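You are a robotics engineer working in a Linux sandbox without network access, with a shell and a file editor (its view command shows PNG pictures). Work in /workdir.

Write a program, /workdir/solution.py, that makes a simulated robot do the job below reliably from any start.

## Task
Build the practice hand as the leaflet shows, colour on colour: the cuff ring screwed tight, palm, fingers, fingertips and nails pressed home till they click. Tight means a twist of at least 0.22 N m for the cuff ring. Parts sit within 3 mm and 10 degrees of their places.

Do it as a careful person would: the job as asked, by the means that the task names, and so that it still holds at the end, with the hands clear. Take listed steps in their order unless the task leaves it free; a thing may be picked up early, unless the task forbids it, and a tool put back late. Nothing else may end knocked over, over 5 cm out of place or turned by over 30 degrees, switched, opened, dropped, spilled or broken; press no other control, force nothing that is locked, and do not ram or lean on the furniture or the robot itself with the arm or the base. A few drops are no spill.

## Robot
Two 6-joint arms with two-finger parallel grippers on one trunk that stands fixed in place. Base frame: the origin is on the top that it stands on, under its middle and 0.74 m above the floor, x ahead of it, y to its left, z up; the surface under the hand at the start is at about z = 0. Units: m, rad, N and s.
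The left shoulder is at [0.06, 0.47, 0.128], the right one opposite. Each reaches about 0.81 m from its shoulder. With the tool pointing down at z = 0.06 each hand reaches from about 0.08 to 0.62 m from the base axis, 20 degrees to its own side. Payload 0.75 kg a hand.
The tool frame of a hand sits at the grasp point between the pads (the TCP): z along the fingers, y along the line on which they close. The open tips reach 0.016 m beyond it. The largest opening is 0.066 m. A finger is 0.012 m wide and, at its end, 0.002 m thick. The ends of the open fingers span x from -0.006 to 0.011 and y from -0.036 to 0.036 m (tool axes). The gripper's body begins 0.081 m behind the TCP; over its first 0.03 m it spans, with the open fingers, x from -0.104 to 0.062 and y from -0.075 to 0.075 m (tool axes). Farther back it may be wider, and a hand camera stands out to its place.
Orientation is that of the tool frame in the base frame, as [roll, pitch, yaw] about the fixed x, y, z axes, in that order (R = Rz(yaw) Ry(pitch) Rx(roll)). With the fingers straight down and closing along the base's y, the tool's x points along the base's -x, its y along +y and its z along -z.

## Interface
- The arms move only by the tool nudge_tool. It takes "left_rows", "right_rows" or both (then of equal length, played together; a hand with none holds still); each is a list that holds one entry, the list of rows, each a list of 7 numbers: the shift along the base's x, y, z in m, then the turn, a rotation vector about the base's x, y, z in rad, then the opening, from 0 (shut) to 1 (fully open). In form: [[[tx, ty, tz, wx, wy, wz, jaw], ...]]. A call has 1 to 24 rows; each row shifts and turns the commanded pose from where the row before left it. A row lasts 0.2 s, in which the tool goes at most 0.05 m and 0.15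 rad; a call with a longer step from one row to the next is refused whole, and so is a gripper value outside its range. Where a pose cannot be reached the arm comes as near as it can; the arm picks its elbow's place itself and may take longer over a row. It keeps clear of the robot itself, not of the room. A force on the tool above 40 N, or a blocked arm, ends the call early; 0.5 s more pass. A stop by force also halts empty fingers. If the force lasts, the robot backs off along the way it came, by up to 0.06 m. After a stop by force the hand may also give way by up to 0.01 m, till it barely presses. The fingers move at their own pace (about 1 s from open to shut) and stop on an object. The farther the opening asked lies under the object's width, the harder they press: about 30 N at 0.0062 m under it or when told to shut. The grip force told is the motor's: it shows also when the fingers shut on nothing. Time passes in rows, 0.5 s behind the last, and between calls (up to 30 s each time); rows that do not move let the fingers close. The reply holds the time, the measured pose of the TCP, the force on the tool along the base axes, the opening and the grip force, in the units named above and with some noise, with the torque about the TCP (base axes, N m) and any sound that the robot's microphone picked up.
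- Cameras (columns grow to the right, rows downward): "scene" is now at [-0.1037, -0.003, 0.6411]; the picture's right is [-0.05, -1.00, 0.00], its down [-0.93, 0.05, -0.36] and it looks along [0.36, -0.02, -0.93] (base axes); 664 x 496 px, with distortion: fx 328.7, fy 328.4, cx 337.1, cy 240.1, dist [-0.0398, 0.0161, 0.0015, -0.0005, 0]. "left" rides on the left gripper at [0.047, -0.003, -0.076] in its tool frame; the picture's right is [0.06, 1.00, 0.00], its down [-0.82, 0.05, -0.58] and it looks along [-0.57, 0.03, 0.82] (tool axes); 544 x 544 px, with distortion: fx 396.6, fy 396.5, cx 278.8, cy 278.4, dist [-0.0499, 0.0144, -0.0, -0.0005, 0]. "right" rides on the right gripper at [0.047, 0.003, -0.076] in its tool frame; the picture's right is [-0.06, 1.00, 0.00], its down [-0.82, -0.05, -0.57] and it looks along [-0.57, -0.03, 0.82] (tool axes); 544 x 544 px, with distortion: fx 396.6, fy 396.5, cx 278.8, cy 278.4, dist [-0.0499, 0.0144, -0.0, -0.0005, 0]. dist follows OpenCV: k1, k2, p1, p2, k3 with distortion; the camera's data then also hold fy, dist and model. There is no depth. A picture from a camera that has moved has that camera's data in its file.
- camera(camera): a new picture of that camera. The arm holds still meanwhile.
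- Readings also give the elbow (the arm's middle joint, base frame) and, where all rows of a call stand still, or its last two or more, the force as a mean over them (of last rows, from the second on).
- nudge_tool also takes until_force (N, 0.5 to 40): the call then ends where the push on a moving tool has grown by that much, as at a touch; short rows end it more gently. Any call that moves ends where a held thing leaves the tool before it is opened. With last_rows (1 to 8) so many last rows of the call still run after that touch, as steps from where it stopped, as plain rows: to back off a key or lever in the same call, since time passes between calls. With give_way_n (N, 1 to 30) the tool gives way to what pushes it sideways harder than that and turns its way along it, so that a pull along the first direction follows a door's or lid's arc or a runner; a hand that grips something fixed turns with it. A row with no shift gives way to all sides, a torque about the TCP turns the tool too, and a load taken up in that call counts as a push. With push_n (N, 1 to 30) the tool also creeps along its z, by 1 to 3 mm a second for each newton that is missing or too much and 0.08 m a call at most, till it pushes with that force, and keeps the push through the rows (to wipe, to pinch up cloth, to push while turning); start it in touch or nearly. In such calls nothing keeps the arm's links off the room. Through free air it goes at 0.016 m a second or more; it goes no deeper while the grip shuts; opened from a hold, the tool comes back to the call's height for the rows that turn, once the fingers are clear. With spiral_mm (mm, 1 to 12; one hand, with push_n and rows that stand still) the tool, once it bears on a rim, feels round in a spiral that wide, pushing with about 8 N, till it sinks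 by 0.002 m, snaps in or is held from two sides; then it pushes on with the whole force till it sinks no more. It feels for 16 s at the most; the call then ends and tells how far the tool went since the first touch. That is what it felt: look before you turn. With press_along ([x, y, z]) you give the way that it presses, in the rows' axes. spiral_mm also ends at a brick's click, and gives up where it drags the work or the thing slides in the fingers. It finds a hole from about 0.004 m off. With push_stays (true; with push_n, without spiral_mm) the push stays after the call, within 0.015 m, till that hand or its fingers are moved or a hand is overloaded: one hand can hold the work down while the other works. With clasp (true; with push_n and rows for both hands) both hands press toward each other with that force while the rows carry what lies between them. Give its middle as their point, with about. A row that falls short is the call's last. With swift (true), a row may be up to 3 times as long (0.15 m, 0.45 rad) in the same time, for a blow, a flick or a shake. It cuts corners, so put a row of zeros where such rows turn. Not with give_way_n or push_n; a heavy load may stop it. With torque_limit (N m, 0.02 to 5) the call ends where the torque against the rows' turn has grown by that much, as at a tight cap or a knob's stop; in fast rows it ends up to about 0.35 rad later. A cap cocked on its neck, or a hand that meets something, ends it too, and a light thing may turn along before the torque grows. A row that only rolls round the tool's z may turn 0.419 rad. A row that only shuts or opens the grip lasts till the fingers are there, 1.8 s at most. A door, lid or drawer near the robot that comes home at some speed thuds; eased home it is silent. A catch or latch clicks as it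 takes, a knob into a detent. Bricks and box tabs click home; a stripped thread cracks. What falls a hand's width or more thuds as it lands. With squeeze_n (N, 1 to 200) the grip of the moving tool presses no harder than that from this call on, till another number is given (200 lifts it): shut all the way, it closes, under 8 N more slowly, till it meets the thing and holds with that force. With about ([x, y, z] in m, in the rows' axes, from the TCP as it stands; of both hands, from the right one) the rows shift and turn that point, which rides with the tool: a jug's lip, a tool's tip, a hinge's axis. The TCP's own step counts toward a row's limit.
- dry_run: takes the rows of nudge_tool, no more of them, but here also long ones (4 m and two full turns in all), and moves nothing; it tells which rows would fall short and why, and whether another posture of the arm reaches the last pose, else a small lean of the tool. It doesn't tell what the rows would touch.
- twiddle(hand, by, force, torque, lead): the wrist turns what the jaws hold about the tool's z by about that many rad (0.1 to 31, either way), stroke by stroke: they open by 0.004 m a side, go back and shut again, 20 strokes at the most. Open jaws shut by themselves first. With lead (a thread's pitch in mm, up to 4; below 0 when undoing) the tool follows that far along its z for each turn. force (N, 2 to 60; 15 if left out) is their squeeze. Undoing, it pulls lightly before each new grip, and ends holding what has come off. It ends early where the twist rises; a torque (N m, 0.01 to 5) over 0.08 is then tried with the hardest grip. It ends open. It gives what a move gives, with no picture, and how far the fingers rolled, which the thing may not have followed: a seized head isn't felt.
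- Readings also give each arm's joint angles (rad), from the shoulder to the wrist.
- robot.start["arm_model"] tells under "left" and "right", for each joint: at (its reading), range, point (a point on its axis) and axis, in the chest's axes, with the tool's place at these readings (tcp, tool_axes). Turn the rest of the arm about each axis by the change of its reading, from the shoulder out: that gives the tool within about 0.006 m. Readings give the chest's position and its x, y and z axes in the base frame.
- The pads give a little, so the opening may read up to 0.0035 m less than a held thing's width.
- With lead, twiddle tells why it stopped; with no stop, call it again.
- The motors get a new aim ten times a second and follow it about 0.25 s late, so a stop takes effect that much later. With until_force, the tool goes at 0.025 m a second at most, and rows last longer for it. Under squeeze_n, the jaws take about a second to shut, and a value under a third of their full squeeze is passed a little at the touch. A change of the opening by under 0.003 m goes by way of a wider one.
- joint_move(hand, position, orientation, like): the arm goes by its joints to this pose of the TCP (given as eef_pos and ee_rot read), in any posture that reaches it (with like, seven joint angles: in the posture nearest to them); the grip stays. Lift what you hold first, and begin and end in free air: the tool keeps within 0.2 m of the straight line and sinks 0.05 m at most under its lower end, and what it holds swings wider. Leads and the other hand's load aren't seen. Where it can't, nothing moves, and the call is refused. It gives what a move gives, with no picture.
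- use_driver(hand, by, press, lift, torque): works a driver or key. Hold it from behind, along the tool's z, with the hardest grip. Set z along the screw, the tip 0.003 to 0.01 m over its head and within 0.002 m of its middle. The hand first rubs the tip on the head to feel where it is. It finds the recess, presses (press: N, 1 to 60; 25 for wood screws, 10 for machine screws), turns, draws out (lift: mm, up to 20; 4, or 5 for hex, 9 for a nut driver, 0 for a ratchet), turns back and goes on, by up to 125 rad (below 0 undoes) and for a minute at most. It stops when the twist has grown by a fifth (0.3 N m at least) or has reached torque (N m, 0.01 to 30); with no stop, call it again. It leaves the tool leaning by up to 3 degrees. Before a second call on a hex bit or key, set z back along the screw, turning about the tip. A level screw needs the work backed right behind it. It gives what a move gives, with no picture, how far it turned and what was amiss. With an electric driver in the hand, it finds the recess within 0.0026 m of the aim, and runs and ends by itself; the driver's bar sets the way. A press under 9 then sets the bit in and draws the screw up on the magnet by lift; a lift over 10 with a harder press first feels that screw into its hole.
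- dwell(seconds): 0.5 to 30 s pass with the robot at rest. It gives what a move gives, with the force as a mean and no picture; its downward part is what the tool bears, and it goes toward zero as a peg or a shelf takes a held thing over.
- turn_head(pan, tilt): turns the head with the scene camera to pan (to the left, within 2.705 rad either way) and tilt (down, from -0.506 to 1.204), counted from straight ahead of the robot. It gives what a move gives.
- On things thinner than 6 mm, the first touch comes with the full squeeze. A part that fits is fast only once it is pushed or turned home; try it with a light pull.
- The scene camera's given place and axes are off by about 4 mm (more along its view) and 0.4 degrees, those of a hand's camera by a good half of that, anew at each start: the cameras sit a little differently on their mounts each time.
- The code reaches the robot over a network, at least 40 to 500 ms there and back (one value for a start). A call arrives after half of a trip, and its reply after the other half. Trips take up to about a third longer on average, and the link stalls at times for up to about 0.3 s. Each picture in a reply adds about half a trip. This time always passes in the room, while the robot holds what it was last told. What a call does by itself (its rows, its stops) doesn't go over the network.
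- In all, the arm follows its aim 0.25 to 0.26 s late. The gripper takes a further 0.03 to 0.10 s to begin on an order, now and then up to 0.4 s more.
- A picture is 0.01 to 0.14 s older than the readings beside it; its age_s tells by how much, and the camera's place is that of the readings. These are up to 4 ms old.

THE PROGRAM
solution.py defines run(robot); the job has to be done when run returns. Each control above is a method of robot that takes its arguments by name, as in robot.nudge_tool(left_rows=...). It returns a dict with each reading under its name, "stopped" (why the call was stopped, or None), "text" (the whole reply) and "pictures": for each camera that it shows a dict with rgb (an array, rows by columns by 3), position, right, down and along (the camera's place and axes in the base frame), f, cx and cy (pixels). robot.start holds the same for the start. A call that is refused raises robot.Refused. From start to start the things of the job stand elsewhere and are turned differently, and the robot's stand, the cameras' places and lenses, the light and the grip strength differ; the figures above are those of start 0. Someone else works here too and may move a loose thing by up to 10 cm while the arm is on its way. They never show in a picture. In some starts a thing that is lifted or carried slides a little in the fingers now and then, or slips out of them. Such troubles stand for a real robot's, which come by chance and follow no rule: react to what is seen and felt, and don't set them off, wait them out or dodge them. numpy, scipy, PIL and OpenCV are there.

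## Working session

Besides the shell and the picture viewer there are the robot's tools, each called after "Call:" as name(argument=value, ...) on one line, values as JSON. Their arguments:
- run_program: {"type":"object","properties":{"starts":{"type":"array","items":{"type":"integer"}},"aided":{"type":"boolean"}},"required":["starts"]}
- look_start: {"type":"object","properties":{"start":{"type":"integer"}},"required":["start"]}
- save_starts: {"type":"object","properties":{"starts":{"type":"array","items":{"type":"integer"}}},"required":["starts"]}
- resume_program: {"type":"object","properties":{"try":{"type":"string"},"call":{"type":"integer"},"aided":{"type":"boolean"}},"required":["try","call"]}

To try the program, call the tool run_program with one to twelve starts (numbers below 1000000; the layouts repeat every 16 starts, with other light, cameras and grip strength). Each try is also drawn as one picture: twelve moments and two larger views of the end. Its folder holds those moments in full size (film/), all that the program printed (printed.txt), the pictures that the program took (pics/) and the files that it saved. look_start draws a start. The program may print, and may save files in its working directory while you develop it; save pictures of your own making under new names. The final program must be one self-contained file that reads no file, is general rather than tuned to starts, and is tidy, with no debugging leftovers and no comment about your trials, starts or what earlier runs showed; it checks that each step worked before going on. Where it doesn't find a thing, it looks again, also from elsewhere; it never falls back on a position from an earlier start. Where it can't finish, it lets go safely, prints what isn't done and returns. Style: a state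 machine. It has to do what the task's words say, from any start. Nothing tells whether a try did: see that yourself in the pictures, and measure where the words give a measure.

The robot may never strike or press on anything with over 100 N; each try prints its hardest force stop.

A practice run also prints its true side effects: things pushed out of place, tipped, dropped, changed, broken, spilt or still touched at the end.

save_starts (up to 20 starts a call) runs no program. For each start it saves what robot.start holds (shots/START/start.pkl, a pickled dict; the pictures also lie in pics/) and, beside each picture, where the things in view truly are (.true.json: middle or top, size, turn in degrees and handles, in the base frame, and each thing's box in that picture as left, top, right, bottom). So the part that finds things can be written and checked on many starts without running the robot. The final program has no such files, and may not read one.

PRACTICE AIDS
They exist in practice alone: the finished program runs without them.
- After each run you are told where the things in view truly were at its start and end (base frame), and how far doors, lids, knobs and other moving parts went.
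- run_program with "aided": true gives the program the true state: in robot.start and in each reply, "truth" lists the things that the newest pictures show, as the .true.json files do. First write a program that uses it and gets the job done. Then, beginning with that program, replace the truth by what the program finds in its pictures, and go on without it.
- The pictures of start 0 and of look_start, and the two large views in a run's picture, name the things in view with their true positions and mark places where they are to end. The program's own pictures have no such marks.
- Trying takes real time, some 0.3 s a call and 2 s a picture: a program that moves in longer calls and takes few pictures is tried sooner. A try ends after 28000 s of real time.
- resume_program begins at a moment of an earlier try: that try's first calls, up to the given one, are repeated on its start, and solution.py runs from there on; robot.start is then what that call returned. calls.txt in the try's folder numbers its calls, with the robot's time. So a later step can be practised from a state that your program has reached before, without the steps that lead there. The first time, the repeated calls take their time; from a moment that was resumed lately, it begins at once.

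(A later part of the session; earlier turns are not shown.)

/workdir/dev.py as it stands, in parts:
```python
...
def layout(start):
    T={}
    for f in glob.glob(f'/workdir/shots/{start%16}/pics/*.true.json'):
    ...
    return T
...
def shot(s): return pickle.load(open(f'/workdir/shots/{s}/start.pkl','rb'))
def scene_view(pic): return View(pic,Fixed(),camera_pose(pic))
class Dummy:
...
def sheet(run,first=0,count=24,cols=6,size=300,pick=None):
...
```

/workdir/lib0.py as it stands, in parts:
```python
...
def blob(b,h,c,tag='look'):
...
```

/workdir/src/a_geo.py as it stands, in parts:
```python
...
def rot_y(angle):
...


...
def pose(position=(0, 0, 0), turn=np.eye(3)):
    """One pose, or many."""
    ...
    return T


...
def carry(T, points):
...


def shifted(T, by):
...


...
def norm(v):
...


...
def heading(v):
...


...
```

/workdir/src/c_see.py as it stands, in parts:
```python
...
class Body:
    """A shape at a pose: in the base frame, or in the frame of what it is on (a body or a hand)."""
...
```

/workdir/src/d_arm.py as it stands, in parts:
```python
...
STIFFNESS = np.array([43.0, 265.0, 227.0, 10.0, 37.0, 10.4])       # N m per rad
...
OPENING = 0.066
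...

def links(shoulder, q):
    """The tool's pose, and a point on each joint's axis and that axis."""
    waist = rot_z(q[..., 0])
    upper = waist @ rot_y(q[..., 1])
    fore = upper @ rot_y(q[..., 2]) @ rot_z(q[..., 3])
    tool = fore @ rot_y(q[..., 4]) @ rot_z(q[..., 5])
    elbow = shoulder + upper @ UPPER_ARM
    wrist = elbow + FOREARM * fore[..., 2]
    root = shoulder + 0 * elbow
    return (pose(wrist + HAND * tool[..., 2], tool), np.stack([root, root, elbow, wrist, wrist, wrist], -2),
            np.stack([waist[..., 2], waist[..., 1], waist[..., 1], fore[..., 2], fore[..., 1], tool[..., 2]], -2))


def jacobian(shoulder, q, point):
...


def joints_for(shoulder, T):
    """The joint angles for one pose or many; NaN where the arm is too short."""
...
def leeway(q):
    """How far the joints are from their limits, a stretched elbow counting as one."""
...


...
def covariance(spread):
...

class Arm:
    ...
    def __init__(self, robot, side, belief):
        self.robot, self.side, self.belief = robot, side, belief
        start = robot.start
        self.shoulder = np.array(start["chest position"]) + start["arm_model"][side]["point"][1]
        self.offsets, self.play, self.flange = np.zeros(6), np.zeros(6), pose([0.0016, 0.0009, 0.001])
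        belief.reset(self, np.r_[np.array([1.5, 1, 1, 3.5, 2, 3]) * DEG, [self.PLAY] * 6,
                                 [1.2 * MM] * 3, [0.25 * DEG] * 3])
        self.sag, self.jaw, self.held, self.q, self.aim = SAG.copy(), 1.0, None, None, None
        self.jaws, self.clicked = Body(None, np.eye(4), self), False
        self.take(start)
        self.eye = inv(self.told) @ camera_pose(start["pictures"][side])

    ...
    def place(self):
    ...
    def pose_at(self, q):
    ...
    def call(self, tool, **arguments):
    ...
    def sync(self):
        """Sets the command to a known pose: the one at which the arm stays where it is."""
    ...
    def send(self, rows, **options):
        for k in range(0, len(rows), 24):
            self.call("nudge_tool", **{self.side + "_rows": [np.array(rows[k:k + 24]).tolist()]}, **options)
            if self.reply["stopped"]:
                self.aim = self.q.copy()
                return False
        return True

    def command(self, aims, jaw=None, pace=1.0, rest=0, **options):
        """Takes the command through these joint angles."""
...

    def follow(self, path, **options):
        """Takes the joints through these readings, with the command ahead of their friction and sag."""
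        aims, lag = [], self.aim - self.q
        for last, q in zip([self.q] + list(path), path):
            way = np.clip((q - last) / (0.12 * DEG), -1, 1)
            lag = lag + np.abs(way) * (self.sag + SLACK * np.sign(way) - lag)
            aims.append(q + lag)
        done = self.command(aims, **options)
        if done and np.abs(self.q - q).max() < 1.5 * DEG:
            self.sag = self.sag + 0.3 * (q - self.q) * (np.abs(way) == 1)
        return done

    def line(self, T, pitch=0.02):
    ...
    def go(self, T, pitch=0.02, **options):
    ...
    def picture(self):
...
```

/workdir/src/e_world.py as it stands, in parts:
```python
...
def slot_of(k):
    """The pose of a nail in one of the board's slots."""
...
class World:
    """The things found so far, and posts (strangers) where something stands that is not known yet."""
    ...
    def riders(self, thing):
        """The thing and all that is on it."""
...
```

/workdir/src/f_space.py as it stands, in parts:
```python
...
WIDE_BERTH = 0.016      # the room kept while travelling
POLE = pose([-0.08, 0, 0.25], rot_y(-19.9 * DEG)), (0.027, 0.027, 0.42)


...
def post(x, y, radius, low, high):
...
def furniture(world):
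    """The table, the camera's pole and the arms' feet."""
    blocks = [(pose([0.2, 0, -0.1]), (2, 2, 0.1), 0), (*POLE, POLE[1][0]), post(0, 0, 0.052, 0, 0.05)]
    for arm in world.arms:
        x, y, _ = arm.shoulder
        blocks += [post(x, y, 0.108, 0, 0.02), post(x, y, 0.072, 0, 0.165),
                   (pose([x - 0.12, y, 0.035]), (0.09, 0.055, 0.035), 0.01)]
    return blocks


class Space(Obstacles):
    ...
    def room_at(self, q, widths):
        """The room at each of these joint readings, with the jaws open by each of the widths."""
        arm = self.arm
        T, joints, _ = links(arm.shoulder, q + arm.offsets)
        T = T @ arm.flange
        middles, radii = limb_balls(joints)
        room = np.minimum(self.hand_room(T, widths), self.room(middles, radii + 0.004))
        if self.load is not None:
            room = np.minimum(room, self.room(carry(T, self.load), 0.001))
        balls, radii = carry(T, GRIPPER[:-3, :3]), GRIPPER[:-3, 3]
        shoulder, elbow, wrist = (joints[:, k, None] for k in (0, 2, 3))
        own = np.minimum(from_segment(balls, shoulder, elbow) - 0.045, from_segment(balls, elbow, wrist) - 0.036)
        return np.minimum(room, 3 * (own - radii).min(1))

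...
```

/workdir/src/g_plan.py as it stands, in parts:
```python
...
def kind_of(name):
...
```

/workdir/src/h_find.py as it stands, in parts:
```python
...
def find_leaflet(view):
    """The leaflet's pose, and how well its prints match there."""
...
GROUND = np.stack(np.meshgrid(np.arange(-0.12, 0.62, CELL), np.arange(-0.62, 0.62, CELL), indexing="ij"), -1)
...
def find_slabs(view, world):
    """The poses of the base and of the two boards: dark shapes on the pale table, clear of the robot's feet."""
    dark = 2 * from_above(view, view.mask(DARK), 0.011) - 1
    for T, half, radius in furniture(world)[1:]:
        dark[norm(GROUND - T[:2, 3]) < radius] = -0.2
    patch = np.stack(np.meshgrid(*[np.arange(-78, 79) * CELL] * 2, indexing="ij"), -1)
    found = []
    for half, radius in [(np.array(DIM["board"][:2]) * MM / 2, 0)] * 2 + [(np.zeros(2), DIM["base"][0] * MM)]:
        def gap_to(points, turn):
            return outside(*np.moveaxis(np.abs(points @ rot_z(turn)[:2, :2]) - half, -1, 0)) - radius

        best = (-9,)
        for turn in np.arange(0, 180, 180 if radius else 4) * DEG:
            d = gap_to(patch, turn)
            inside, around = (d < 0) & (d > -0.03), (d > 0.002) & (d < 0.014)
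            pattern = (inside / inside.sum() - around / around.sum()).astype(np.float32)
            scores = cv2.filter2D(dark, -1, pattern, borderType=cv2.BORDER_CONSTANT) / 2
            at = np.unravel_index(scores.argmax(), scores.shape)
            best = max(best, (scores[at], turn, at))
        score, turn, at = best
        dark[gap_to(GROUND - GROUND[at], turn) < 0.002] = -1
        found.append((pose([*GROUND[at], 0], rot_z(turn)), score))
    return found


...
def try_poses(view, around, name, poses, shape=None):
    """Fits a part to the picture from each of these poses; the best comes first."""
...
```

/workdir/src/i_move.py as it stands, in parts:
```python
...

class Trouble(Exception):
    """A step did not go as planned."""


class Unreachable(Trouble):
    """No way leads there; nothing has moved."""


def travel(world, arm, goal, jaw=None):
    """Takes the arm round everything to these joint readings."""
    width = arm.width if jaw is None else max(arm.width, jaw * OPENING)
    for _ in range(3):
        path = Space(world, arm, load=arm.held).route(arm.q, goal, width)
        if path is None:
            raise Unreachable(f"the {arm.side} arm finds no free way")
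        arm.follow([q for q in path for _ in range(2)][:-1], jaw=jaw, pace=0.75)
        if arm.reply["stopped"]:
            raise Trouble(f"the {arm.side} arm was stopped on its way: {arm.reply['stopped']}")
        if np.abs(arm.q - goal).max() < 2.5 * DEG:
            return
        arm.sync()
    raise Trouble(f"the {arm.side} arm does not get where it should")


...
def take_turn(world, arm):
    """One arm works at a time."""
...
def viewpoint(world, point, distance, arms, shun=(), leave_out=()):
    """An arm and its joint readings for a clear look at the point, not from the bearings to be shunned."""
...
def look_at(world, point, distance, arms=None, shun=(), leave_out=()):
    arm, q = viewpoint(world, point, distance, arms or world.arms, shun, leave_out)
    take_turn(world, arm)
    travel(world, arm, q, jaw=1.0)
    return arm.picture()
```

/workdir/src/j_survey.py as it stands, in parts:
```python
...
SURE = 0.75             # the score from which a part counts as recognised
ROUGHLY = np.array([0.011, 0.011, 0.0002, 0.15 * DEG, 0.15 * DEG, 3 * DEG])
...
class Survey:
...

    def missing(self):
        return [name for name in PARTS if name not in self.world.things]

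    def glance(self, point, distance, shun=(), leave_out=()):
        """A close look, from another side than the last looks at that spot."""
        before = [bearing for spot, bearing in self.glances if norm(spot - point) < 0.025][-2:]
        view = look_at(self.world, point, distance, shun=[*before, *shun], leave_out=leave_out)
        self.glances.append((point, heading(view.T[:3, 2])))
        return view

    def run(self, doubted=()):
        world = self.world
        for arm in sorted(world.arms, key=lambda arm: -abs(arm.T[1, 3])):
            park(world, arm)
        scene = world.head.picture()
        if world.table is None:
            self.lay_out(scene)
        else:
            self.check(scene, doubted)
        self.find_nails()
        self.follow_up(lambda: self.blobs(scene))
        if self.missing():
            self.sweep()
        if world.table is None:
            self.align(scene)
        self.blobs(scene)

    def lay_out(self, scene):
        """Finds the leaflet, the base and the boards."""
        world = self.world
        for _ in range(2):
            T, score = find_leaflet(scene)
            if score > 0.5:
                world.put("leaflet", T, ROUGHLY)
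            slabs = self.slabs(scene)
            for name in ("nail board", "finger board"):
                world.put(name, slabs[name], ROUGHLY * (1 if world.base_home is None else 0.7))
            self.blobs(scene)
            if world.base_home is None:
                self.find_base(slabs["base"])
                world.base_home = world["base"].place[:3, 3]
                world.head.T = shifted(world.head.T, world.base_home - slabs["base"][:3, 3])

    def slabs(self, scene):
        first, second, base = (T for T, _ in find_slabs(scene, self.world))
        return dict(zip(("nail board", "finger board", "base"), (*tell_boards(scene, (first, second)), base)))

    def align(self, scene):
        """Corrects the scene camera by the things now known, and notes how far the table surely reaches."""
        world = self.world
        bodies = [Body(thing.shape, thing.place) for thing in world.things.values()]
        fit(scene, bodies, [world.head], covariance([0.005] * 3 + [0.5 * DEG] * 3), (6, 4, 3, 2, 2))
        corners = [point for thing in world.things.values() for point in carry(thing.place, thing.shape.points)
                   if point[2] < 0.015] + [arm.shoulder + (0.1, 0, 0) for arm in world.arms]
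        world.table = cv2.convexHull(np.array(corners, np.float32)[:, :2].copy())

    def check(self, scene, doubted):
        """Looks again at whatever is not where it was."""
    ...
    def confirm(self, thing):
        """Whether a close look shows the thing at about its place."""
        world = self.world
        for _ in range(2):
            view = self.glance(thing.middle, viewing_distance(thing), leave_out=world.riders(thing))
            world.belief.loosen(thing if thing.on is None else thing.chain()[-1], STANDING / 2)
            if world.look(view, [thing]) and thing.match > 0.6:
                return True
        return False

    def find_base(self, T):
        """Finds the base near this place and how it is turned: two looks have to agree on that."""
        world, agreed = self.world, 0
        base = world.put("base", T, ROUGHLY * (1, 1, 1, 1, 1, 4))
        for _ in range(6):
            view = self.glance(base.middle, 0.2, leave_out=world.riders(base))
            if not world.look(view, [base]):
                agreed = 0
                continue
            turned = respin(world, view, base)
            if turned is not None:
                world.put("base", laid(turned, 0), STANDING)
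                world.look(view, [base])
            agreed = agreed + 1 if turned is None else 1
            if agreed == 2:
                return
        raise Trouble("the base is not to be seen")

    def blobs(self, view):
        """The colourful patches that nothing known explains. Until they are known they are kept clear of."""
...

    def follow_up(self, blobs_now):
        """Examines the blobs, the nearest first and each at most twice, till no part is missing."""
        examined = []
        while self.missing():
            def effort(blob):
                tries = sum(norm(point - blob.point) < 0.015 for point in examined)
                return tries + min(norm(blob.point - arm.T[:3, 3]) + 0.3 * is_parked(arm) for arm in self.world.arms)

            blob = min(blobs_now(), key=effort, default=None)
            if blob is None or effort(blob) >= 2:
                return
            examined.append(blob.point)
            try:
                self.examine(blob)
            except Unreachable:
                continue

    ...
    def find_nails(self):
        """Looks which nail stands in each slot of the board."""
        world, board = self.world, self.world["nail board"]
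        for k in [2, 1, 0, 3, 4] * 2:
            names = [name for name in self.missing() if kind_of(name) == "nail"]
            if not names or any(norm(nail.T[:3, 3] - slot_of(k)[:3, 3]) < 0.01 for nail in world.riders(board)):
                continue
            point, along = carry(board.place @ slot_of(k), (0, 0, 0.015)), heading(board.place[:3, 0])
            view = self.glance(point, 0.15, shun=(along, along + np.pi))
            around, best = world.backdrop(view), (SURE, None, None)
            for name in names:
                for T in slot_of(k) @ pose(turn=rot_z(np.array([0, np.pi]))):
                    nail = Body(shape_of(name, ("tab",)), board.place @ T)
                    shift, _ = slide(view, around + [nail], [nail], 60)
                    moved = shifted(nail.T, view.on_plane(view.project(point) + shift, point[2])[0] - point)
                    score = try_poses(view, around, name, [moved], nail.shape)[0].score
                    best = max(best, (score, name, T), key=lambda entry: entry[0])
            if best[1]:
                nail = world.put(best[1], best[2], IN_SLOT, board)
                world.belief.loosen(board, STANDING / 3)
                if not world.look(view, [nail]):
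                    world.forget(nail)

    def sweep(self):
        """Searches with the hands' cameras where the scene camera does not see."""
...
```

```bash
cd /workdir; python3 - <<'E'
def sub(f,a,b,n=1):
    s=open(f).read(); assert a in s,(f,a); open(f,'w').write(s.replace(a,b,n))
sub('src/f_space.py','POLE = pose([-0.08, 0, 0.25], rot_y(-19.9 * DEG)), (0.027, 0.027, 0.42)\n','')
sub('src/f_space.py','''    """The table, the camera's pole and the arms' feet."""
    blocks = [(pose([0.2, 0, -0.1]), (2, 2, 0.1), 0), (*POLE, POLE[1][0]), post(0, 0, 0.052, 0, 0.05)]''','''    """The table, the camera's pole and the arms' feet, with the margin that the robot itself keeps."""
    blocks = [(pose([0.2, 0, -0.1]), (2, 2, 0.1), 0), (pose([-0.06, 0, 0.25], rot_y(-19 * DEG)), (0.034, 0.034, 0.42), 0.034),
              post(0, 0, 0.062, 0, 0.05), post(0.006, 0, 0.044, 0, 0.1)]''')
sub('src/f_space.py','''[post(x, y, 0.108, 0, 0.02), post(x, y, 0.072, 0, 0.165),
                   (pose([x - 0.12, y, 0.035]), (0.09, 0.055, 0.035), 0.01)]''','''[post(x, y, 0.12, 0, 0.09), post(x, y, 0.085, 0, 0.175),
                   (pose([x - 0.12, y, 0.04]), (0.09, 0.085, 0.04), 0.01)]''')
sub('src/f_space.py','''        return np.minimum(room, 3 * (own - radii).min(1))''','''        return np.min([room, 3 * (own - radii).min(1)] + [sweep(q, refused) - 0.012 for refused in arm.refusals], 0)''')
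# arm
sub('src/d_arm.py','''def links(shoulder, q):''','''class Trouble(Exception):
    """A step did not go as planned."""


class Unreachable(Trouble):
    """No way leads there."""


def links(shoulder, q):''')
sub('src/d_arm.py','self.jaws, self.clicked = Body(None, np.eye(4), self), False','self.jaws, self.clicked, self.refusals = Body(None, np.eye(4), self), False, []')
sub('src/d_arm.py','''        for k in range(0, len(rows), 24):
            self.call("nudge_tool", **{self.side + "_rows": [np.array(rows[k:k + 24]).tolist()]}, **options)
            if self.reply["stopped"]:
                self.aim = self.q.copy()
                return False
        return True
''','''        """False if the torque limit ended the rows; any other stop is trouble."""
        for k in range(0, len(rows), 24):
            self.call("nudge_tool", **{self.side + "_rows": [np.array(rows[k:k + 24]).tolist()]}, **options)
            stop, text = self.reply["stopped"], self.reply["text"]
            if stop or "out of reach" in text:
                self.aim = self.q.copy()
                if "now the measured one" not in text:
                    self.sync()
                if not stop:
                    self.refusals.append(self.q)
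                    raise Unreachable(f"the {self.side} arm would meet the robot")
                if "torque" not in stop:
                    raise Trouble(f"the {self.side} arm was stopped: {stop}")
                return False
        return True
''')
sub('src/d_arm.py','''        done = self.command(aims, **options)
        if done and np.abs(self.q - q).max() < 1.5 * DEG:
            self.sag = self.sag + 0.3 * (q - self.q) * (np.abs(way) == 1)
        return done
''','''        self.command(aims, **options)
        if free and np.abs(self.q - q).max() < 1.5 * DEG:
            self.sag = self.sag + 0.3 * (q - self.q) * (np.abs(way) == 1)
''')
sub('src/d_arm.py','''    def follow(self, path, **options):
        """Takes the joints through these readings, with the command ahead of their friction and sag."""''','''    def follow(self, path, free=True, **options):
        """Takes the joints through these readings, with the command ahead of their friction and sag.
        The sag is learnt from moves through free air."""''')
sub('src/d_arm.py','''            return False
        return self.follow(path, **options)

    def grip(self, jaw, **options):
        self.jaw = jaw
        return self.send([np.r_[np.zeros(6), jaw]] * 2, **options)
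''','''            raise Unreachable(f"the {self.side} arm is at the end of a joint")
        self.follow(path, **options)

    def settle(self, T, point, tolerance, tries):
        """Repeats a move till this point of the tool is at its place."""
        for _ in range(tries):
            if norm((carry(T, point) - carry(self.T, point)) * (1, 1, 0.3)) < tolerance:
                break
            self.go(T)

    def push(self, point, force):
        """Adds a force at the point: each soft joint is commanded as far on as it will give."""
        self.command([self.aim + jacobian(self.shoulder, self.q, point)[:3].T @ force / STIFFNESS])

    def relax(self):
        self.command([self.q + self.sag])

    def roll(self, angle, sink=0.0, **options):
        """Turns the last joint alone (clockwise, looking along the fingers), going down a little."""
        aim = joints_for(self.shoulder, shifted(links(self.shoulder, self.aim)[0], -sink * UP))
        return self.command([np.r_[aim[:5], self.aim[5] + angle]], **options)

    def grip(self, width):
        self.jaw = min(width / OPENING, 1.0)
        self.send([np.r_[np.zeros(6), self.jaw]] * 2)
''')
sub('src/i_move.py','''class Trouble(Exception):
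    """A step did not go as planned."""


class Unreachable(Trouble):
    """No way leads there; nothing has moved."""


''','')
sub('src/i_move.py','''        if arm.reply["stopped"]:
            raise Trouble(f"the {arm.side} arm was stopped on its way: {arm.reply['stopped']}")
''','')
sub('src/i_move.py','''    width = arm.width if jaw''','''    if leeway(goal) < -0.05:
        raise Unreachable(f"the {arm.side} arm does not reach there")
    width = arm.width if jaw''')
sub('src/i_move.py','''    arm, q = viewpoint(world, point, distance, arms or world.arms, shun, leave_out)
    take_turn(world, arm)
    travel(world, arm, q, jaw=1.0)
    return arm.picture()''','''    shun = list(shun)
    for _ in range(3):
        arm, q = viewpoint(world, point, distance, arms or world.arms, shun, leave_out)
        try:
            take_turn(world, arm)
            travel(world, arm, q, jaw=1.0)
            return arm.picture()
        except Unreachable:
            shun.append(heading((arm.pose_at(q) @ arm.eye)[:3, 2]))
    raise Unreachable("no arm can look there")''')
# survey
f='src/j_survey.py'
sub(f,'''    def glance(self, point, distance, shun=(), leave_out=()):''','''    def glance(self, point, distance, shun=(), **options):''')
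sub(f,'shun=[*before, *shun], leave_out=leave_out)','shun=[*before, *shun], **options)')
sub(f,'''            self.lay_out(scene)
        else:
            self.check(scene, doubted)
        self.find_nails()
        self.follow_up(lambda: self.blobs(scene))
        if self.missing():
            self.sweep()
        if world.table is None:
            self.align(scene)
        self.blobs(scene)
''','''            self.lay_out(scene)
            slots = carry(world["nail board"].place, [slot_of(k)[:3, 3] for k in range(5)])
            self.follow_up(lambda: [blob for blob in self.blobs(scene) if blob.size > 0.04
                                    or norm(slots - blob.point).min() > 0.03], ("nail",))
            self.align(scene)
        else:
            self.check(scene, doubted)
        self.find_nails()
        self.follow_up(lambda: self.blobs(scene))
        self.sweep()
        self.blobs(scene)
''')
a=open(f).read(); i=a.index('    def lay_out'); j=a.index('    def slabs')
a=a[:i]+'''    def lay_out(self, scene):
        """Finds the boards, the leaflet and the base. Both arms then agree with the scene camera on the base."""
        world = self.world
        base = self.place_boards(scene, ROUGHLY)
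        self.find_base(base)
        world.base_home = world["base"].place[:3, 3]
        world.head.T = shifted(world.head.T, world.base_home - base[:3, 3])
        self.place_boards(scene, STANDING)

    def place_boards(self, scene, spread):
        T, score = find_leaflet(scene)
        if score > 0.5:
            self.world.put("leaflet", T, spread)
        slabs = self.slabs(scene)
        for name in ("nail board", "finger board"):
            self.world.put(name, slabs[name], spread)
        self.blobs(scene)
        return slabs["base"]

'''+a[j:]
open(f,'w').write(a)
sub(f,'''        bodies = [Body(thing.shape, thing.place) for thing in world.things.values()]
        fit(scene, bodies, [world.head], covariance([0.005] * 3 + [0.5 * DEG] * 3), (6, 4, 3, 2, 2))
''','''        bodies = [Body(thing.shape, thing.place) for thing in world.things.values() if thing.name in PARTS + ["base"]]
        fit(scene, bodies, [world.head], covariance([0.005] * 3 + [0.5 * DEG] * 3), (5, 4, 3, 2, 2))
        self.place_boards(scene, STANDING / 2)
''')
sub(f,'''        for _ in range(6):
            view = self.glance(base.middle, 0.2, leave_out=world.riders(base))
''','''        for arms in [[arm] for arm in world.arms] + [world.arms] * 4:
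            try:
                view = self.glance(base.middle, 0.2, arms=arms, leave_out=world.riders(base))
            except Unreachable:
                continue
''')
sub(f,'''    def missing(self):
        return [name for name in PARTS if name not in self.world.things]''','''    def missing(self, but=()):
        return [name for name in PARTS if name not in self.world.things and kind_of(name) not in but]''')
sub(f,'''    def follow_up(self, blobs_now):''','''    def follow_up(self, blobs_now, but=()):''')
sub(f,'''        while self.missing():
            def effort''','''        while self.missing(but):
            def effort''')
sub(f,'''                    score = try_poses(view, around, name, [moved], nail.shape)[0].score
''','''                    guess = try_poses(view, around, name, [moved], nail.shape)[0]
                    score = guess.score - (norm(guess.T[:3, 3] - nail.T[:3, 3]) / 0.04) ** 2
''')
sub(f,'''(SURE, None, None)''','''(0.9 * SURE, None, None)''')
sub('src/h_find.py','''    for T, half, radius in furniture(world)[1:]:
        dark[norm(GROUND - T[:2, 3]) < radius] = -0.2''','''    for T, _, radius in furniture(world)[2:]:
        dark[norm(GROUND - T[:2, 3]) < 0.88 * radius] = -0.2''')
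E
cat > t2.py <<'E'
from dev import *
for s in range(16):
    st=shot(s); w=World(Dummy(st)); v=scene_view(st['pictures']['scene']); f=find_slabs(v,w); L=layout(s)
    print(s,[round(float(x[1]),2) for x in f],(f[2][0][:2,3]-L['base']['centre'][:2])*1e3,end=' | ')
E
python3 t2.py; cp old/survey_run.py solution.py
```

```text
0 [0.83, 0.8, 0.96] [ 3. -2.] | 1 [0.89, 0.8, 0.95] [6. 0.] | 2 [0.8, 0.68, 0.74] [-6. -4.] | 3 [0.85, 0.81, 0.96] [4. 2.] | 4 [0.88, 0.84, 0.98] [-5. -2.] | 5 [0.85, 0.82, 0.91] [6. 2.] | 6 [0.85, 0.84, 0.98] [-1.  0.] | 7 [0.9, 0.74, 0.98] [-6.  3.] | 8 [0.86, 0.83, 0.96] [-1. -3.] | 9 [0.89, 0.77, 0.98] [-1.  1.] | 10 [0.87, 0.81, 0.92] [-2. -3.] | 11 [0.87, 0.8, 0.97] [0. 0.] | 12 [0.93, 0.85, 0.97] [-2.  3.] | 13 [0.79, 0.74, 0.96] [ 4. -2.] | 14 [0.89, 0.74, 0.98] [3. 3.] | 15 [0.86, 0.82, 0.97] [-11.   2.] | 
```

Call:
run_program(starts=[0,1,2,7,11,12,13,14], aided=true)

```text
start 0: the program ran to its end; ended at 138 s after 56 calls; force stops 0; side effects: none; picture: runs/028_start0/film.png
truly, at the start (base frame, m): practice hand base middle [0.161, -0.006, 0.019], turned 76.0 degrees; wrist piece middle [0.105, 0.125, 0.025], turned 120.0 degrees; cuff ring middle [0.31, -0.044, 0.008], turned 93.0 degrees; palm piece middle [0.065, -0.289, 0.055], turned -166.0 degrees; red-banded finger middle [0.054, 0.218, 0.019], turned 170.0 degrees; red-banded fingertip middle [0.148, 0.193, 0.018], turned -58.0 degrees; red nail tip middle [0.229, -0.234, 0.03], turned -88.0 degrees; yellow-banded finger middle [0.263, 0.134, 0.035], turned 67.0 degrees; yellow-banded fingertip middle [0.199, 0.234, 0.03], turned -155.0 degrees; yellow nail tip middle [0.232, -0.33, 0.03], turned -88.0 degrees; green-banded finger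 middle [0.35, 0.019, 0.027], turned 103.0 degrees; green-banded fingertip middle [0.348, 0.207, 0.022], turned 138.0 degrees; green nail tip middle [0.228, -0.186, 0.03], turned -88.0 degrees; blue-banded finger middle [0.374, 0.389, 0.026], turned 104.0 degrees; blue-banded fingertip middle [0.351, 0.058, 0.021], turned 96.0 degrees; blue nail tip middle [0.226, -0.138, 0.03], turned -88.0 degrees
truly, at the end (base frame, m): practice hand base middle [0.161, -0.006, 0.019], turned 76.0 degrees; wrist piece middle [0.105, 0.125, 0.025], turned 120.0 degrees; cuff ring middle [0.31, -0.044, 0.008], turned 93.0 degrees; palm piece middle [0.065, -0.289, 0.055], turned -166.0 degrees; red-banded finger middle [0.054, 0.218, 0.019], turned 170.0 degrees; red-banded fingertip middle [0.148, 0.193, 0.018], turned -58.0 degrees; red nail tip middle [0.229, -0.234, 0.03], turned -88.0 degrees; yellow-banded finger middle [0.263, 0.134, 0.035], turned 67.0 degrees; yellow-banded fingertip middle [0.199, 0.234, 0.03], turned -155.0 degrees; yellow nail tip middle [0.232, -0.33, 0.03], turned -88.0 degrees; green-banded finger middle [0.35, 0.019, 0.027], turned 103.0 degrees; green-banded fingertip middle [0.348, 0.207, 0.022], turned 138.0 degrees; green nail tip middle [0.228, -0.186, 0.03], turned -88.0 degrees; blue-banded finger middle [0.374, 0.389, 0.026], turned 104.0 degrees; blue-banded fingertip middle [0.351, 0.058, 0.021], turned 96.0 degrees; blue nail tip middle [0.226, -0.138, 0.03], turned -88.0 degrees
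missing [] bad [('red tip', [1.6, -2.0, 0.0], -160, 0), ('yellow tip', [2.0, -1.5, 0.0], -25, 0)] 56 calls 240 s

start 1: the program ran to its end; ended at 152 s after 58 calls; force stops 0; side effects: none; picture: runs/028_start1/film.png
truly, at the start (base frame, m): practice hand base middle [0.25, 0.002, 0.019], turned -44.0 degrees; wrist piece middle [0.019, 0.181, 0.025], turned 35.0 degrees; cuff ring middle [0.078, -0.312, 0.008], turned -67.0 degrees; palm piece middle [0.351, -0.262, 0.055], turned -95.0 degrees; red-banded finger middle [0.37, 0.191, 0.019], turned -16.0 degrees; red-banded fingertip middle [0.165, 0.119, 0.018], turned -79.0 degrees; red nail tip middle [0.162, -0.278, 0.03], turned -93.0 degrees; yellow-banded finger middle [0.06, 0.295, 0.025], turned 18.0 degrees; yellow-banded fingertip middle [0.365, -0.074, 0.02], turned 157.0 degrees; yellow nail tip middle [0.157, -0.374, 0.03], turned -93.0 degrees; green-banded finger middle [0.089, 0.23, 0.027], turned 77.0 degrees; green-banded fingertip middle [0.33, 0.389, 0.022], turned 131.0 degrees; green nail tip middle [0.165, -0.23, 0.03], turned -93.0 degrees; blue-banded finger middle [0.362, 0.3, 0.026], turned 88.0 degrees; blue-banded fingertip middle [0.102, 0.03, 0.021], turned 52.0 degrees; blue nail tip middle [0.168, -0.182, 0.03], turned -93.0 degrees
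truly, at the end (base frame, m): practice hand base middle [0.25, 0.002, 0.019], turned -44.0 degrees; wrist piece middle [0.019, 0.181, 0.025], turned 35.0 degrees; cuff ring middle [0.078, -0.312, 0.008], turned -67.0 degrees; palm piece middle [0.351, -0.262, 0.055], turned -95.0 degrees; red-banded finger middle [0.37, 0.191, 0.019], turned -16.0 degrees; red-banded fingertip middle [0.165, 0.119, 0.018], turned -79.0 degrees; red nail tip middle [0.162, -0.278, 0.03], turned -93.0 degrees; yellow-banded finger middle [0.06, 0.295, 0.025], turned 18.0 degrees; yellow-banded fingertip middle [0.365, -0.074, 0.02], turned 157.0 degrees; yellow nail tip middle [0.157, -0.374, 0.03], turned -93.0 degrees; green-banded finger middle [0.089, 0.23, 0.027], turned 77.0 degrees; green-banded fingertip middle [0.33, 0.389, 0.022], turned 131.0 degrees; green nail tip middle [0.165, -0.23, 0.03], turned -93.0 degrees; blue-banded finger middle [0.362, 0.3, 0.026], turned 88.0 degrees; blue-banded fingertip middle [0.102, 0.03, 0.021], turned 52.0 degrees; blue nail tip middle [0.168, -0.182, 0.03], turned -93.0 degrees
missing [] bad [('yellow finger', [-5.9, -2.2, -0.5], 1, 0)] 58 calls 248 s

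start 2: the program ran to its end; ended at 125 s after 54 calls; force stops 0; side effects: none; picture: runs/028_start2/film.png
truly, at the start (base frame, m): practice hand base middle [0.128, 0.052, 0.019], turned 1.0 degrees; wrist piece middle [0.248, 0.138, 0.025], turned 176.0 degrees; cuff ring middle [0.342, 0.307, 0.008], turned -101.0 degrees; palm piece middle [0.01, 0.251, 0.055], turned 69.0 degrees; red-banded finger middle [0.231, -0.282, 0.019], turned 123.0 degrees; red-banded fingertip middle [0.262, -0.235, 0.018], turned 112.0 degrees; red nail tip middle [0.165, 0.259, 0.03], turned 87.0 degrees; yellow-banded finger middle [0.096, -0.228, 0.035], turned -65.0 degrees; yellow-banded fingertip middle [0.014, -0.135, 0.02], turned 50.0 degrees; yellow nail tip middle [0.169, 0.355, 0.03], turned 87.0 degrees; green-banded finger middle [0.029, 0.109, 0.027], turned 41.0 degrees; green-banded fingertip middle [0.169, -0.037, 0.022], turned -103.0 degrees; green nail tip middle [0.162, 0.211, 0.03], turned 87.0 degrees; blue-banded finger middle [0.266, 0.069, 0.026], turned 66.0 degrees; blue-banded fingertip middle [0.251, -0.114, 0.021], turned -71.0 degrees; blue nail tip middle [0.16, 0.164, 0.03], turned 87.0 degrees
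truly, at the end (base frame, m): practice hand base middle [0.128, 0.052, 0.019], turned 1.0 degrees; wrist piece middle [0.248, 0.138, 0.025], turned 176.0 degrees; cuff ring middle [0.342, 0.307, 0.008], turned -101.0 degrees; palm piece middle [0.01, 0.251, 0.055], turned 69.0 degrees; red-banded finger middle [0.231, -0.282, 0.019], turned 123.0 degrees; red-banded fingertip middle [0.262, -0.235, 0.018], turned 112.0 degrees; red nail tip middle [0.165, 0.259, 0.03], turned 87.0 degrees; yellow-banded finger middle [0.096, -0.228, 0.035], turned -65.0 degrees; yellow-banded fingertip middle [0.014, -0.135, 0.02], turned 50.0 degrees; yellow nail tip middle [0.169, 0.355, 0.03], turned 87.0 degrees; green-banded finger middle [0.029, 0.109, 0.027], turned 41.0 degrees; green-banded fingertip middle [0.169, -0.037, 0.022], turned -103.0 degrees; green nail tip middle [0.162, 0.211, 0.03], turned 87.0 degrees; blue-banded finger middle [0.266, 0.069, 0.026], turned 66.0 degrees; blue-banded fingertip middle [0.251, -0.114, 0.021], turned -71.0 degrees; blue nail tip middle [0.16, 0.164, 0.03], turned 87.0 degrees
missing [] bad [] 54 calls 217 s

start 7: the program ran to its end; ended at 164 s after 64 calls; force stops 0; side effects: none; picture: runs/028_start7/film.png
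truly, at the start (base frame, m): practice hand base middle [0.17, 0.015, 0.019], turned -103.0 degrees; wrist piece middle [0.089, 0.23, 0.025], turned -47.0 degrees; cuff ring middle [0.077, -0.324, 0.008], turned -176.0 degrees; palm piece middle [0.384, -0.288, 0.065], turned -103.0 degrees; red-banded finger middle [0.386, 0.089, 0.019], turned -110.0 degrees; red-banded fingertip middle [0.402, 0.192, 0.018], turned -19.0 degrees; red nail tip middle [0.301, -0.268, 0.03], turned -80.0 degrees; yellow-banded finger middle [0.088, 0.15, 0.025], turned 56.0 degrees; yellow-banded fingertip middle [0.031, -0.069, 0.02], turned 37.0 degrees; yellow nail tip middle [0.319, -0.362, 0.03], turned -80.0 degrees; green-banded finger middle [0.057, 0.335, 0.027], turned 59.0 degrees; green-banded fingertip middle [0.33, 0.106, 0.022], turned 163.0 degrees; green nail tip middle [0.293, -0.221, 0.03], turned -80.0 degrees; blue-banded finger middle [0.283, -0.02, 0.026], turned -26.0 degrees; blue-banded fingertip middle [0.37, -0.039, 0.021], turned 165.0 degrees; blue nail tip middle [0.285, -0.173, 0.03], turned -80.0 degrees
truly, at the end (base frame, m): practice hand base middle [0.17, 0.015, 0.019], turned -103.0 degrees; wrist piece middle [0.089, 0.23, 0.025], turned -47.0 degrees; cuff ring middle [0.077, -0.324, 0.008], turned -176.0 degrees; palm piece middle [0.384, -0.288, 0.065], turned -103.0 degrees; red-banded finger middle [0.386, 0.089, 0.019], turned -110.0 degrees; red-banded fingertip middle [0.402, 0.192, 0.018], turned -19.0 degrees; red nail tip middle [0.301, -0.268, 0.03], turned -80.0 degrees; yellow-banded finger middle [0.088, 0.15, 0.025], turned 56.0 degrees; yellow-banded fingertip middle [0.031, -0.069, 0.02], turned 37.0 degrees; yellow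 nail tip middle [0.319, -0.362, 0.03], turned -80.0 degrees; green-banded finger middle [0.057, 0.335, 0.027], turned 59.0 degrees; green-banded fingertip middle [0.33, 0.106, 0.022], turned 163.0 degrees; green nail tip middle [0.293, -0.221, 0.03], turned -80.0 degrees; blue-banded finger middle [0.283, -0.02, 0.026], turned -26.0 degrees; blue-banded fingertip middle [0.37, -0.039, 0.021], turned 165.0 degrees; blue nail tip middle [0.285, -0.173, 0.03], turned -80.0 degrees
missing [] bad [('red tip', [-4.6, 4.1, -0.1], -1, 0)] 64 calls 242 s

start 11: the program ran to its end; ended at 154 s after 59 calls; force stops 0; side effects: none; picture: runs/028_start11/film.png
truly, at the start (base frame, m): practice hand base middle [0.21, -0.086, 0.019], turned -89.0 degrees; wrist piece middle [0.084, 0.143, 0.025], turned 101.0 degrees; cuff ring middle [0.111, -0.294, 0.008], turned -179.0 degrees; palm piece middle [0.406, -0.345, 0.013], turned -137.0 degrees; red-banded finger middle [0.322, -0.143, 0.019], turned -125.0 degrees; red-banded fingertip middle [0.421, 0.235, 0.018], turned 45.0 degrees; red nail tip middle [0.244, -0.317, 0.03], turned -93.0 degrees; yellow-banded finger middle [0.414, 0.294, 0.025], turned -93.0 degrees; yellow-banded fingertip middle [0.367, 0.04, 0.02], turned 71.0 degrees; yellow nail tip middle [0.239, -0.413, 0.03], turned -93.0 degrees; green-banded finger middle [0.153, 0.019, 0.027], turned 98.0 degrees; green-banded fingertip middle [0.177, 0.116, 0.032], turned 38.0 degrees; green nail tip middle [0.247, -0.269, 0.03], turned -93.0 degrees; blue-banded finger middle [0.287, 0.31, 0.036], turned -164.0 degrees; blue-banded fingertip middle [0.089, -0.027, 0.021], turned 5.0 degrees; blue nail tip middle [0.25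, -0.221, 0.03], turned -93.0 degrees
truly, at the end (base frame, m): practice hand base middle [0.21, -0.086, 0.019], turned -89.0 degrees; wrist piece middle [0.084, 0.143, 0.025], turned 101.0 degrees; cuff ring middle [0.111, -0.294, 0.008], turned -179.0 degrees; palm piece middle [0.406, -0.345, 0.013], turned -137.0 degrees; red-banded finger middle [0.322, -0.143, 0.019], turned -125.0 degrees; red-banded fingertip middle [0.421, 0.235, 0.018], turned 45.0 degrees; red nail tip middle [0.244, -0.317, 0.03], turned -93.0 degrees; yellow-banded finger middle [0.414, 0.294, 0.025], turned -93.0 degrees; yellow-banded fingertip middle [0.367, 0.04, 0.02], turned 71.0 degrees; yellow nail tip middle [0.239, -0.413, 0.03], turned -93.0 degrees; green-banded finger middle [0.153, 0.019, 0.027], turned 98.0 degrees; green-banded fingertip middle [0.177, 0.116, 0.032], turned 38.0 degrees; green nail tip middle [0.247, -0.269, 0.03], turned -93.0 degrees; blue-banded finger middle [0.287, 0.31, 0.036], turned -164.0 degrees; blue-banded fingertip middle [0.089, -0.027, 0.021], turned 5.0 degrees; blue nail tip middle [0.25, -0.221, 0.03], turned -93.0 degrees
missing [] bad [] 59 calls 242 s

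start 12: the program ran to its end; ended at 177 s after 66 calls; force stops 0; side effects: none; picture: runs/028_start12/film.png
truly, at the start (base frame, m): practice hand base middle [0.092, -0.229, 0.019], turned 93.0 degrees; wrist piece middle [0.137, 0.161, 0.025], turned 122.0 degrees; cuff ring middle [0.388, -0.252, 0.008], turned 116.0 degrees; palm piece middle [0.362, -0.392, 0.014], turned 72.0 degrees; red-banded finger middle [0.359, 0.318, 0.019], turned 48.0 degrees; red-banded fingertip middle [0.053, 0.227, 0.018], turned -162.0 degrees; red nail tip middle [0.199, -0.276, 0.03], turned -91.0 degrees; yellow-banded finger middle [0.387, 0.374, 0.025], turned -21.0 degrees; yellow-banded fingertip middle [0.237, -0.009, 0.02], turned 88.0 degrees; yellow nail tip middle [0.197, -0.372, 0.03], turned -91.0 degrees; green-banded finger middle [0.121, -0.001, 0.027], turned 130.0 degrees; green-banded fingertip middle [0.067, 0.184, 0.022], turned 4.0 degrees; green nail tip middle [0.2, -0.228, 0.03], turned -91.0 degrees; blue-banded finger middle [0.178, -0.012, 0.026], turned 60.0 degrees; blue-banded fingertip middle [0.138, 0.343, 0.021], turned 100.0 degrees; blue nail tip middle [0.201, -0.18, 0.03], turned -91.0 degrees
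truly, at the end (base frame, m): practice hand base middle [0.092, -0.229, 0.019], turned 93.0 degrees; wrist piece middle [0.137, 0.161, 0.025], turned 122.0 degrees; cuff ring middle [0.388, -0.252, 0.008], turned 116.0 degrees; palm piece middle [0.362, -0.392, 0.014], turned 72.0 degrees; red-banded finger middle [0.359, 0.318, 0.019], turned 48.0 degrees; red-banded fingertip middle [0.053, 0.227, 0.018], turned -162.0 degrees; red nail tip middle [0.199, -0.276, 0.03], turned -91.0 degrees; yellow-banded finger middle [0.387, 0.374, 0.025], turned -21.0 degrees; yellow-banded fingertip middle [0.237, -0.009, 0.02], turned 88.0 degrees; yellow nail tip middle [0.197, -0.372, 0.03], turned -91.0 degrees; green-banded finger middle [0.121, -0.001, 0.027], turned 130.0 degrees; green-banded fingertip middle [0.067, 0.184, 0.022], turned 4.0 degrees; green nail tip middle [0.2, -0.228, 0.03], turned -91.0 degrees; blue-banded finger middle [0.178, -0.012, 0.026], turned 60.0 degrees; blue-banded fingertip middle [0.138, 0.343, 0.021], turned 100.0 degrees; blue nail tip middle [0.201, -0.18, 0.03], turned -91.0 degrees
missing [] bad [('green tip', [-4.5, 2.0, -0.4], 174, 0), ('red tip', [-5.5, 2.7, -0.0], -10, 0), ('yellow finger', [-5.2, -3.8, -0.5], 0, 0)] 66 calls 264 s

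start 13: the program ran to its end; ended at 159 s after 59 calls; force stops 0; side effects: none; picture: runs/028_start13/film.png
truly, at the start (base frame, m): practice hand base middle [0.224, 0.016, 0.019], turned 167.0 degrees; wrist piece middle [0.269, 0.457, 0.025], turned -34.0 degrees; cuff ring middle [-0.007, -0.17, 0.008], turned 152.0 degrees; palm piece middle [0.25, -0.321, 0.065], turned -169.0 degrees; red-banded finger middle [0.145, 0.13, 0.019], turned 134.0 degrees; red-banded fingertip middle [0.18, 0.247, 0.028], turned -180.0 degrees; red nail tip middle [0.173, -0.242, 0.03], turned -95.0 degrees; yellow-banded finger middle [0.186, 0.368, 0.035], turned 95.0 degrees; yellow-banded fingertip middle [0.001, 0.327, 0.02], turned 51.0 degrees; yellow nail tip middle [0.164, -0.338, 0.03], turned -95.0 degrees; green-banded finger middle [0.212, 0.303, 0.037], turned -73.0 degrees; green-banded fingertip middle [-0.006, 0.259, 0.022], turned -28.0 degrees; green nail tip middle [0.178, -0.195, 0.03], turned -95.0 degrees; blue-banded finger middle [0.065, 0.088, 0.026], turned -31.0 degrees; blue-banded fingertip middle [0.069, 0.037, 0.021], turned 76.0 degrees; blue nail tip middle [0.182, -0.147, 0.03], turned -95.0 degrees
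truly, at the end (base frame, m): practice hand base middle [0.224, 0.016, 0.019], turned 167.0 degrees; wrist piece middle [0.269, 0.457, 0.025], turned -34.0 degrees; cuff ring middle [-0.007, -0.17, 0.008], turned 152.0 degrees; palm piece middle [0.25, -0.321, 0.065], turned -169.0 degrees; red-banded finger middle [0.145, 0.13, 0.019], turned 134.0 degrees; red-banded fingertip middle [0.18, 0.247, 0.028], turned -180.0 degrees; red nail tip middle [0.173, -0.242, 0.03], turned -95.0 degrees; yellow-banded finger middle [0.186, 0.368, 0.035], turned 95.0 degrees; yellow-banded fingertip middle [0.001, 0.327, 0.02], turned 51.0 degrees; yellow nail tip middle [0.164, -0.338, 0.03], turned -95.0 degrees; green-banded finger middle [0.212, 0.303, 0.037], turned -73.0 degrees; green-banded fingertip middle [-0.006, 0.259, 0.022], turned -28.0 degrees; green nail tip middle [0.178, -0.195, 0.03], turned -95.0 degrees; blue-banded finger middle [0.065, 0.088, 0.026], turned -31.0 degrees; blue-banded fingertip middle [0.069, 0.037, 0.021], turned 76.0 degrees; blue nail tip middle [0.182, -0.147, 0.03], turned -95.0 degrees
missing [] bad [] 59 calls 254 s

start 14: the program ran to its end; ended at 148 s after 60 calls; force stops 0; side effects: none; picture: runs/028_start14/film.png
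truly, at the start (base frame, m): practice hand base middle [0.229, -0.015, 0.019], turned -87.0 degrees; wrist piece middle [0.017, 0.242, 0.025], turned 124.0 degrees; cuff ring middle [0.063, -0.283, 0.008], turned -13.0 degrees; palm piece middle [0.289, -0.287, 0.055], turned 49.0 degrees; red-banded finger middle [0.121, 0.047, 0.019], turned 84.0 degrees; red-banded fingertip middle [0.286, 0.156, 0.028], turned -65.0 degrees; red nail tip middle [0.156, -0.28, 0.03], turned -94.0 degrees; yellow-banded finger middle [0.179, 0.108, 0.025], turned 150.0 degrees; yellow-banded fingertip middle [0.165, 0.212, 0.008], turned 90.0 degrees; yellow nail tip middle [0.15, -0.375, 0.03], turned -94.0 degrees; green-banded finger middle [0.344, 0.092, 0.027], turned 177.0 degrees; green-banded fingertip middle [0.336, 0.432, 0.022], turned -109.0 degrees; green nail tip middle [0.16, -0.232, 0.03], turned -94.0 degrees; blue-banded finger middle [0.298, 0.078, 0.026], turned -153.0 degrees; blue-banded fingertip middle [0.058, 0.085, 0.021], turned 126.0 degrees; blue nail tip middle [0.164, -0.184, 0.03], turned -94.0 degrees
truly, at the end (base frame, m): practice hand base middle [0.159, -0.062, 0.019], turned -87.0 degrees; wrist piece middle [0.017, 0.242, 0.025], turned 124.0 degrees; cuff ring middle [0.063, -0.283, 0.008], turned -13.0 degrees; palm piece middle [0.289, -0.287, 0.055], turned 49.0 degrees; red-banded finger middle [0.121, 0.047, 0.019], turned 84.0 degrees; red-banded fingertip middle [0.286, 0.156, 0.028], turned -65.0 degrees; red nail tip middle [0.156, -0.28, 0.03], turned -94.0 degrees; yellow-banded finger middle [0.179, 0.108, 0.025], turned 150.0 degrees; yellow-banded fingertip middle [0.165, 0.212, 0.008], turned 90.0 degrees; yellow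 nail tip middle [0.15, -0.375, 0.03], turned -94.0 degrees; green-banded finger middle [0.344, 0.092, 0.027], turned 177.0 degrees; green-banded fingertip middle [0.336, 0.432, 0.022], turned -109.0 degrees; green nail tip middle [0.16, -0.232, 0.03], turned -94.0 degrees; blue-banded finger middle [0.298, 0.078, 0.026], turned -153.0 degrees; blue-banded fingertip middle [0.058, 0.085, 0.021], turned 126.0 degrees; blue nail tip middle [0.164, -0.184, 0.03], turned -94.0 degrees
missing [] bad [('base', [57.6, 30.8, -0.0], 4, 0), ('blue finger', [21.9, -3.9, -0.5], -1, 0), ('green finger', [22.6, -5.1, -0.0], -1, 0), ('red tip', [23.3, -4.5, -9.9], -2, 0), ('yellow finger', [21.2, -1.1, -0.5], -2, 0), ('red finger', [19.6, 2.1, -0.5], -2, 0), ('blue tip', [18.8, 4.1, -0.5], -3, 0), ('yellow tip', [25.1, -8.5, 6.8], 0, 9), ('green tip', [6.8, -14.9, -0.5], 2, 0), ('wrist', [-14.2, -9.9, -0.5], 4, 0), ('ring', [9.4, 3.6, -0.4], 0, 0), ('palm', [10.2, -7.0, -0.5], -2, 0), ('red nail', [11.6, 0.1, 2.5], -3, 0), ('green nail', [13.5, -0.2, 2.5], -3, 0), ('blue nail', [15.4, -0.6, 2.5], -3, 0), ('yellow nail', [6.3, -0.3, 2.5], -3, 1)] 60 calls 251 s
```

```bash
cd /workdir; ls runs | tail -8
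```

```text
028_start0
028_start1
028_start11
028_start12
028_start13
028_start14
028_start2
028_start7
```

```bash
cd /workdir
grep -v "^(" runs/028_start14/log.txt | cut -c1-150 | head -24; head -22 runs/028_start14/calls.txt | cut -c1-150; python3 -c "
from dev import *
sheet('028_start14',0,6,6,300)"
```

```text
  look 9 l ok |base m0.80 n398 d[2.2, -5.9, 1.3, -0.4, 0.1, 4.2]
  RESPIN 9 base [  0.03  -0.01  -0.01   0.07   0.09 -85.94]
  look 9 l ok |base m0.83 n398 d[-0.0, 0.0, 0.0, 0.1, 0.0, -0.3]
  look 13 r ok |base m0.55 n296 d[-39.4, -15.5, 4.0, 1.2, -0.1, 7.9]
  recognise 15 [0.32 0.09 0.02] 0.025 ('blue finger', np.float64(1.01), np.float64(-0.28), 2) 1.5s
  look 15 r ok |blue finger m0.78 n194 d[-0.2, -0.5, 2.1, 1.7, 0.6, 0.4]
  recognise 17 [0.37 0.09 0.02] 0.029 ('green finger', np.float64(1.08), np.float64(-0.06), 1) 2.2s
  look 17 r ok |green finger m0.83 n213 d[0.0, 0.0, -0.1, 0.2, 0.2, -0.5]
  recognise 19 [0.32 0.17 0.02] 0.029 ('red tip', np.float64(1.0), np.float64(-0.14), 1) 4.7s
  look 19 r ok |red tip m0.82 n198 d[-0.7, -1.9, 11.1, 1.5, -0.2, -0.4]
  recognise 21 [0.2  0.11 0.02] 0.023 ('yellow finger', np.float64(0.88), np.float64(-0.23), 1) 4.1s
  look 21 r ok |yellow finger m0.68 n193 d[-0.0, 0.0, -0.6, 0.1, 0.1, -1.4]
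  recognise 23 [0.14 0.05 0.02] 0.021 ('red finger', np.float64(0.95), np.float64(-0.34), 0) 2.5s
  look 23 r ok |red finger m0.74 n187 d[0.0, -0.0, 0.4, 0.1, 0.0, -0.1]
  recognise 25 [0.08 0.09 0.02] 0.021 ('blue tip', np.float64(0.95), np.float64(-0.07), 0) 4.1s
  look 25 r ok |blue tip m0.75 n224 d[-0.0, 0.0, -0.9, -0.1, 0.0, 0.0]
  recognise 27 [0.11 0.16 0.02] 0.021 ('purple finger', np.float64(1.03), np.float64(-0.29), 0) 4.4s
  look 27 r ok |purple finger m0.81 n170 d[0.1, 0.1, -0.5, 0.0, 0.0, -0.5]
  recognise 29 [0.19 0.2  0.02] 0.024 ('yellow tip', np.float64(0.85), np.float64(-0.03), 100) 2.4s
  look 29 r ok |yellow tip m0.60 n130 d[0.2, 0.6, -0.6, 1.2, 0.6, 0.9]
  recognise 34 [0.29 0.25 0.02] 0.022 ('purple tip', np.float64(1.05), np.float64(-0.05), 1) 2.2s
  look 34 l ok |purple tip m0.80 n191 d[-0.0, -0.1, -1.0, 0.2, 0.2, -0.2]
  recognise 36 [0.34 0.42 0.02] 0.023 ('green tip', np.float64(1.11), np.float64(-0.21), 1) 1.5s
  look 36 l ok |green tip m0.84 n188 d[-0.2, -0.2, 0.1, 0.6, 0.2, -0.5]
1 0.1 s camera
2 0.9 s joint_move
3 0.9 s camera
4 1.8 s joint_move
5 3.9 s nudge_tool
6 7.1 s nudge_tool
7 7.1 s camera
8 16.2 s nudge_tool
9 16.3 s camera
10 20.9 s nudge_tool
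11 26.3 s nudge_tool
12 27.6 s nudge_tool
13 27.7 s camera
14 36.0 s nudge_tool
15 36.1 s camera
16 40.2 s nudge_tool
17 40.2 s camera
18 44.6 s nudge_tool
19 44.7 s camera
20 49.0 s nudge_tool
21 49.1 s camera
22 53.0 s nudge_tool
```

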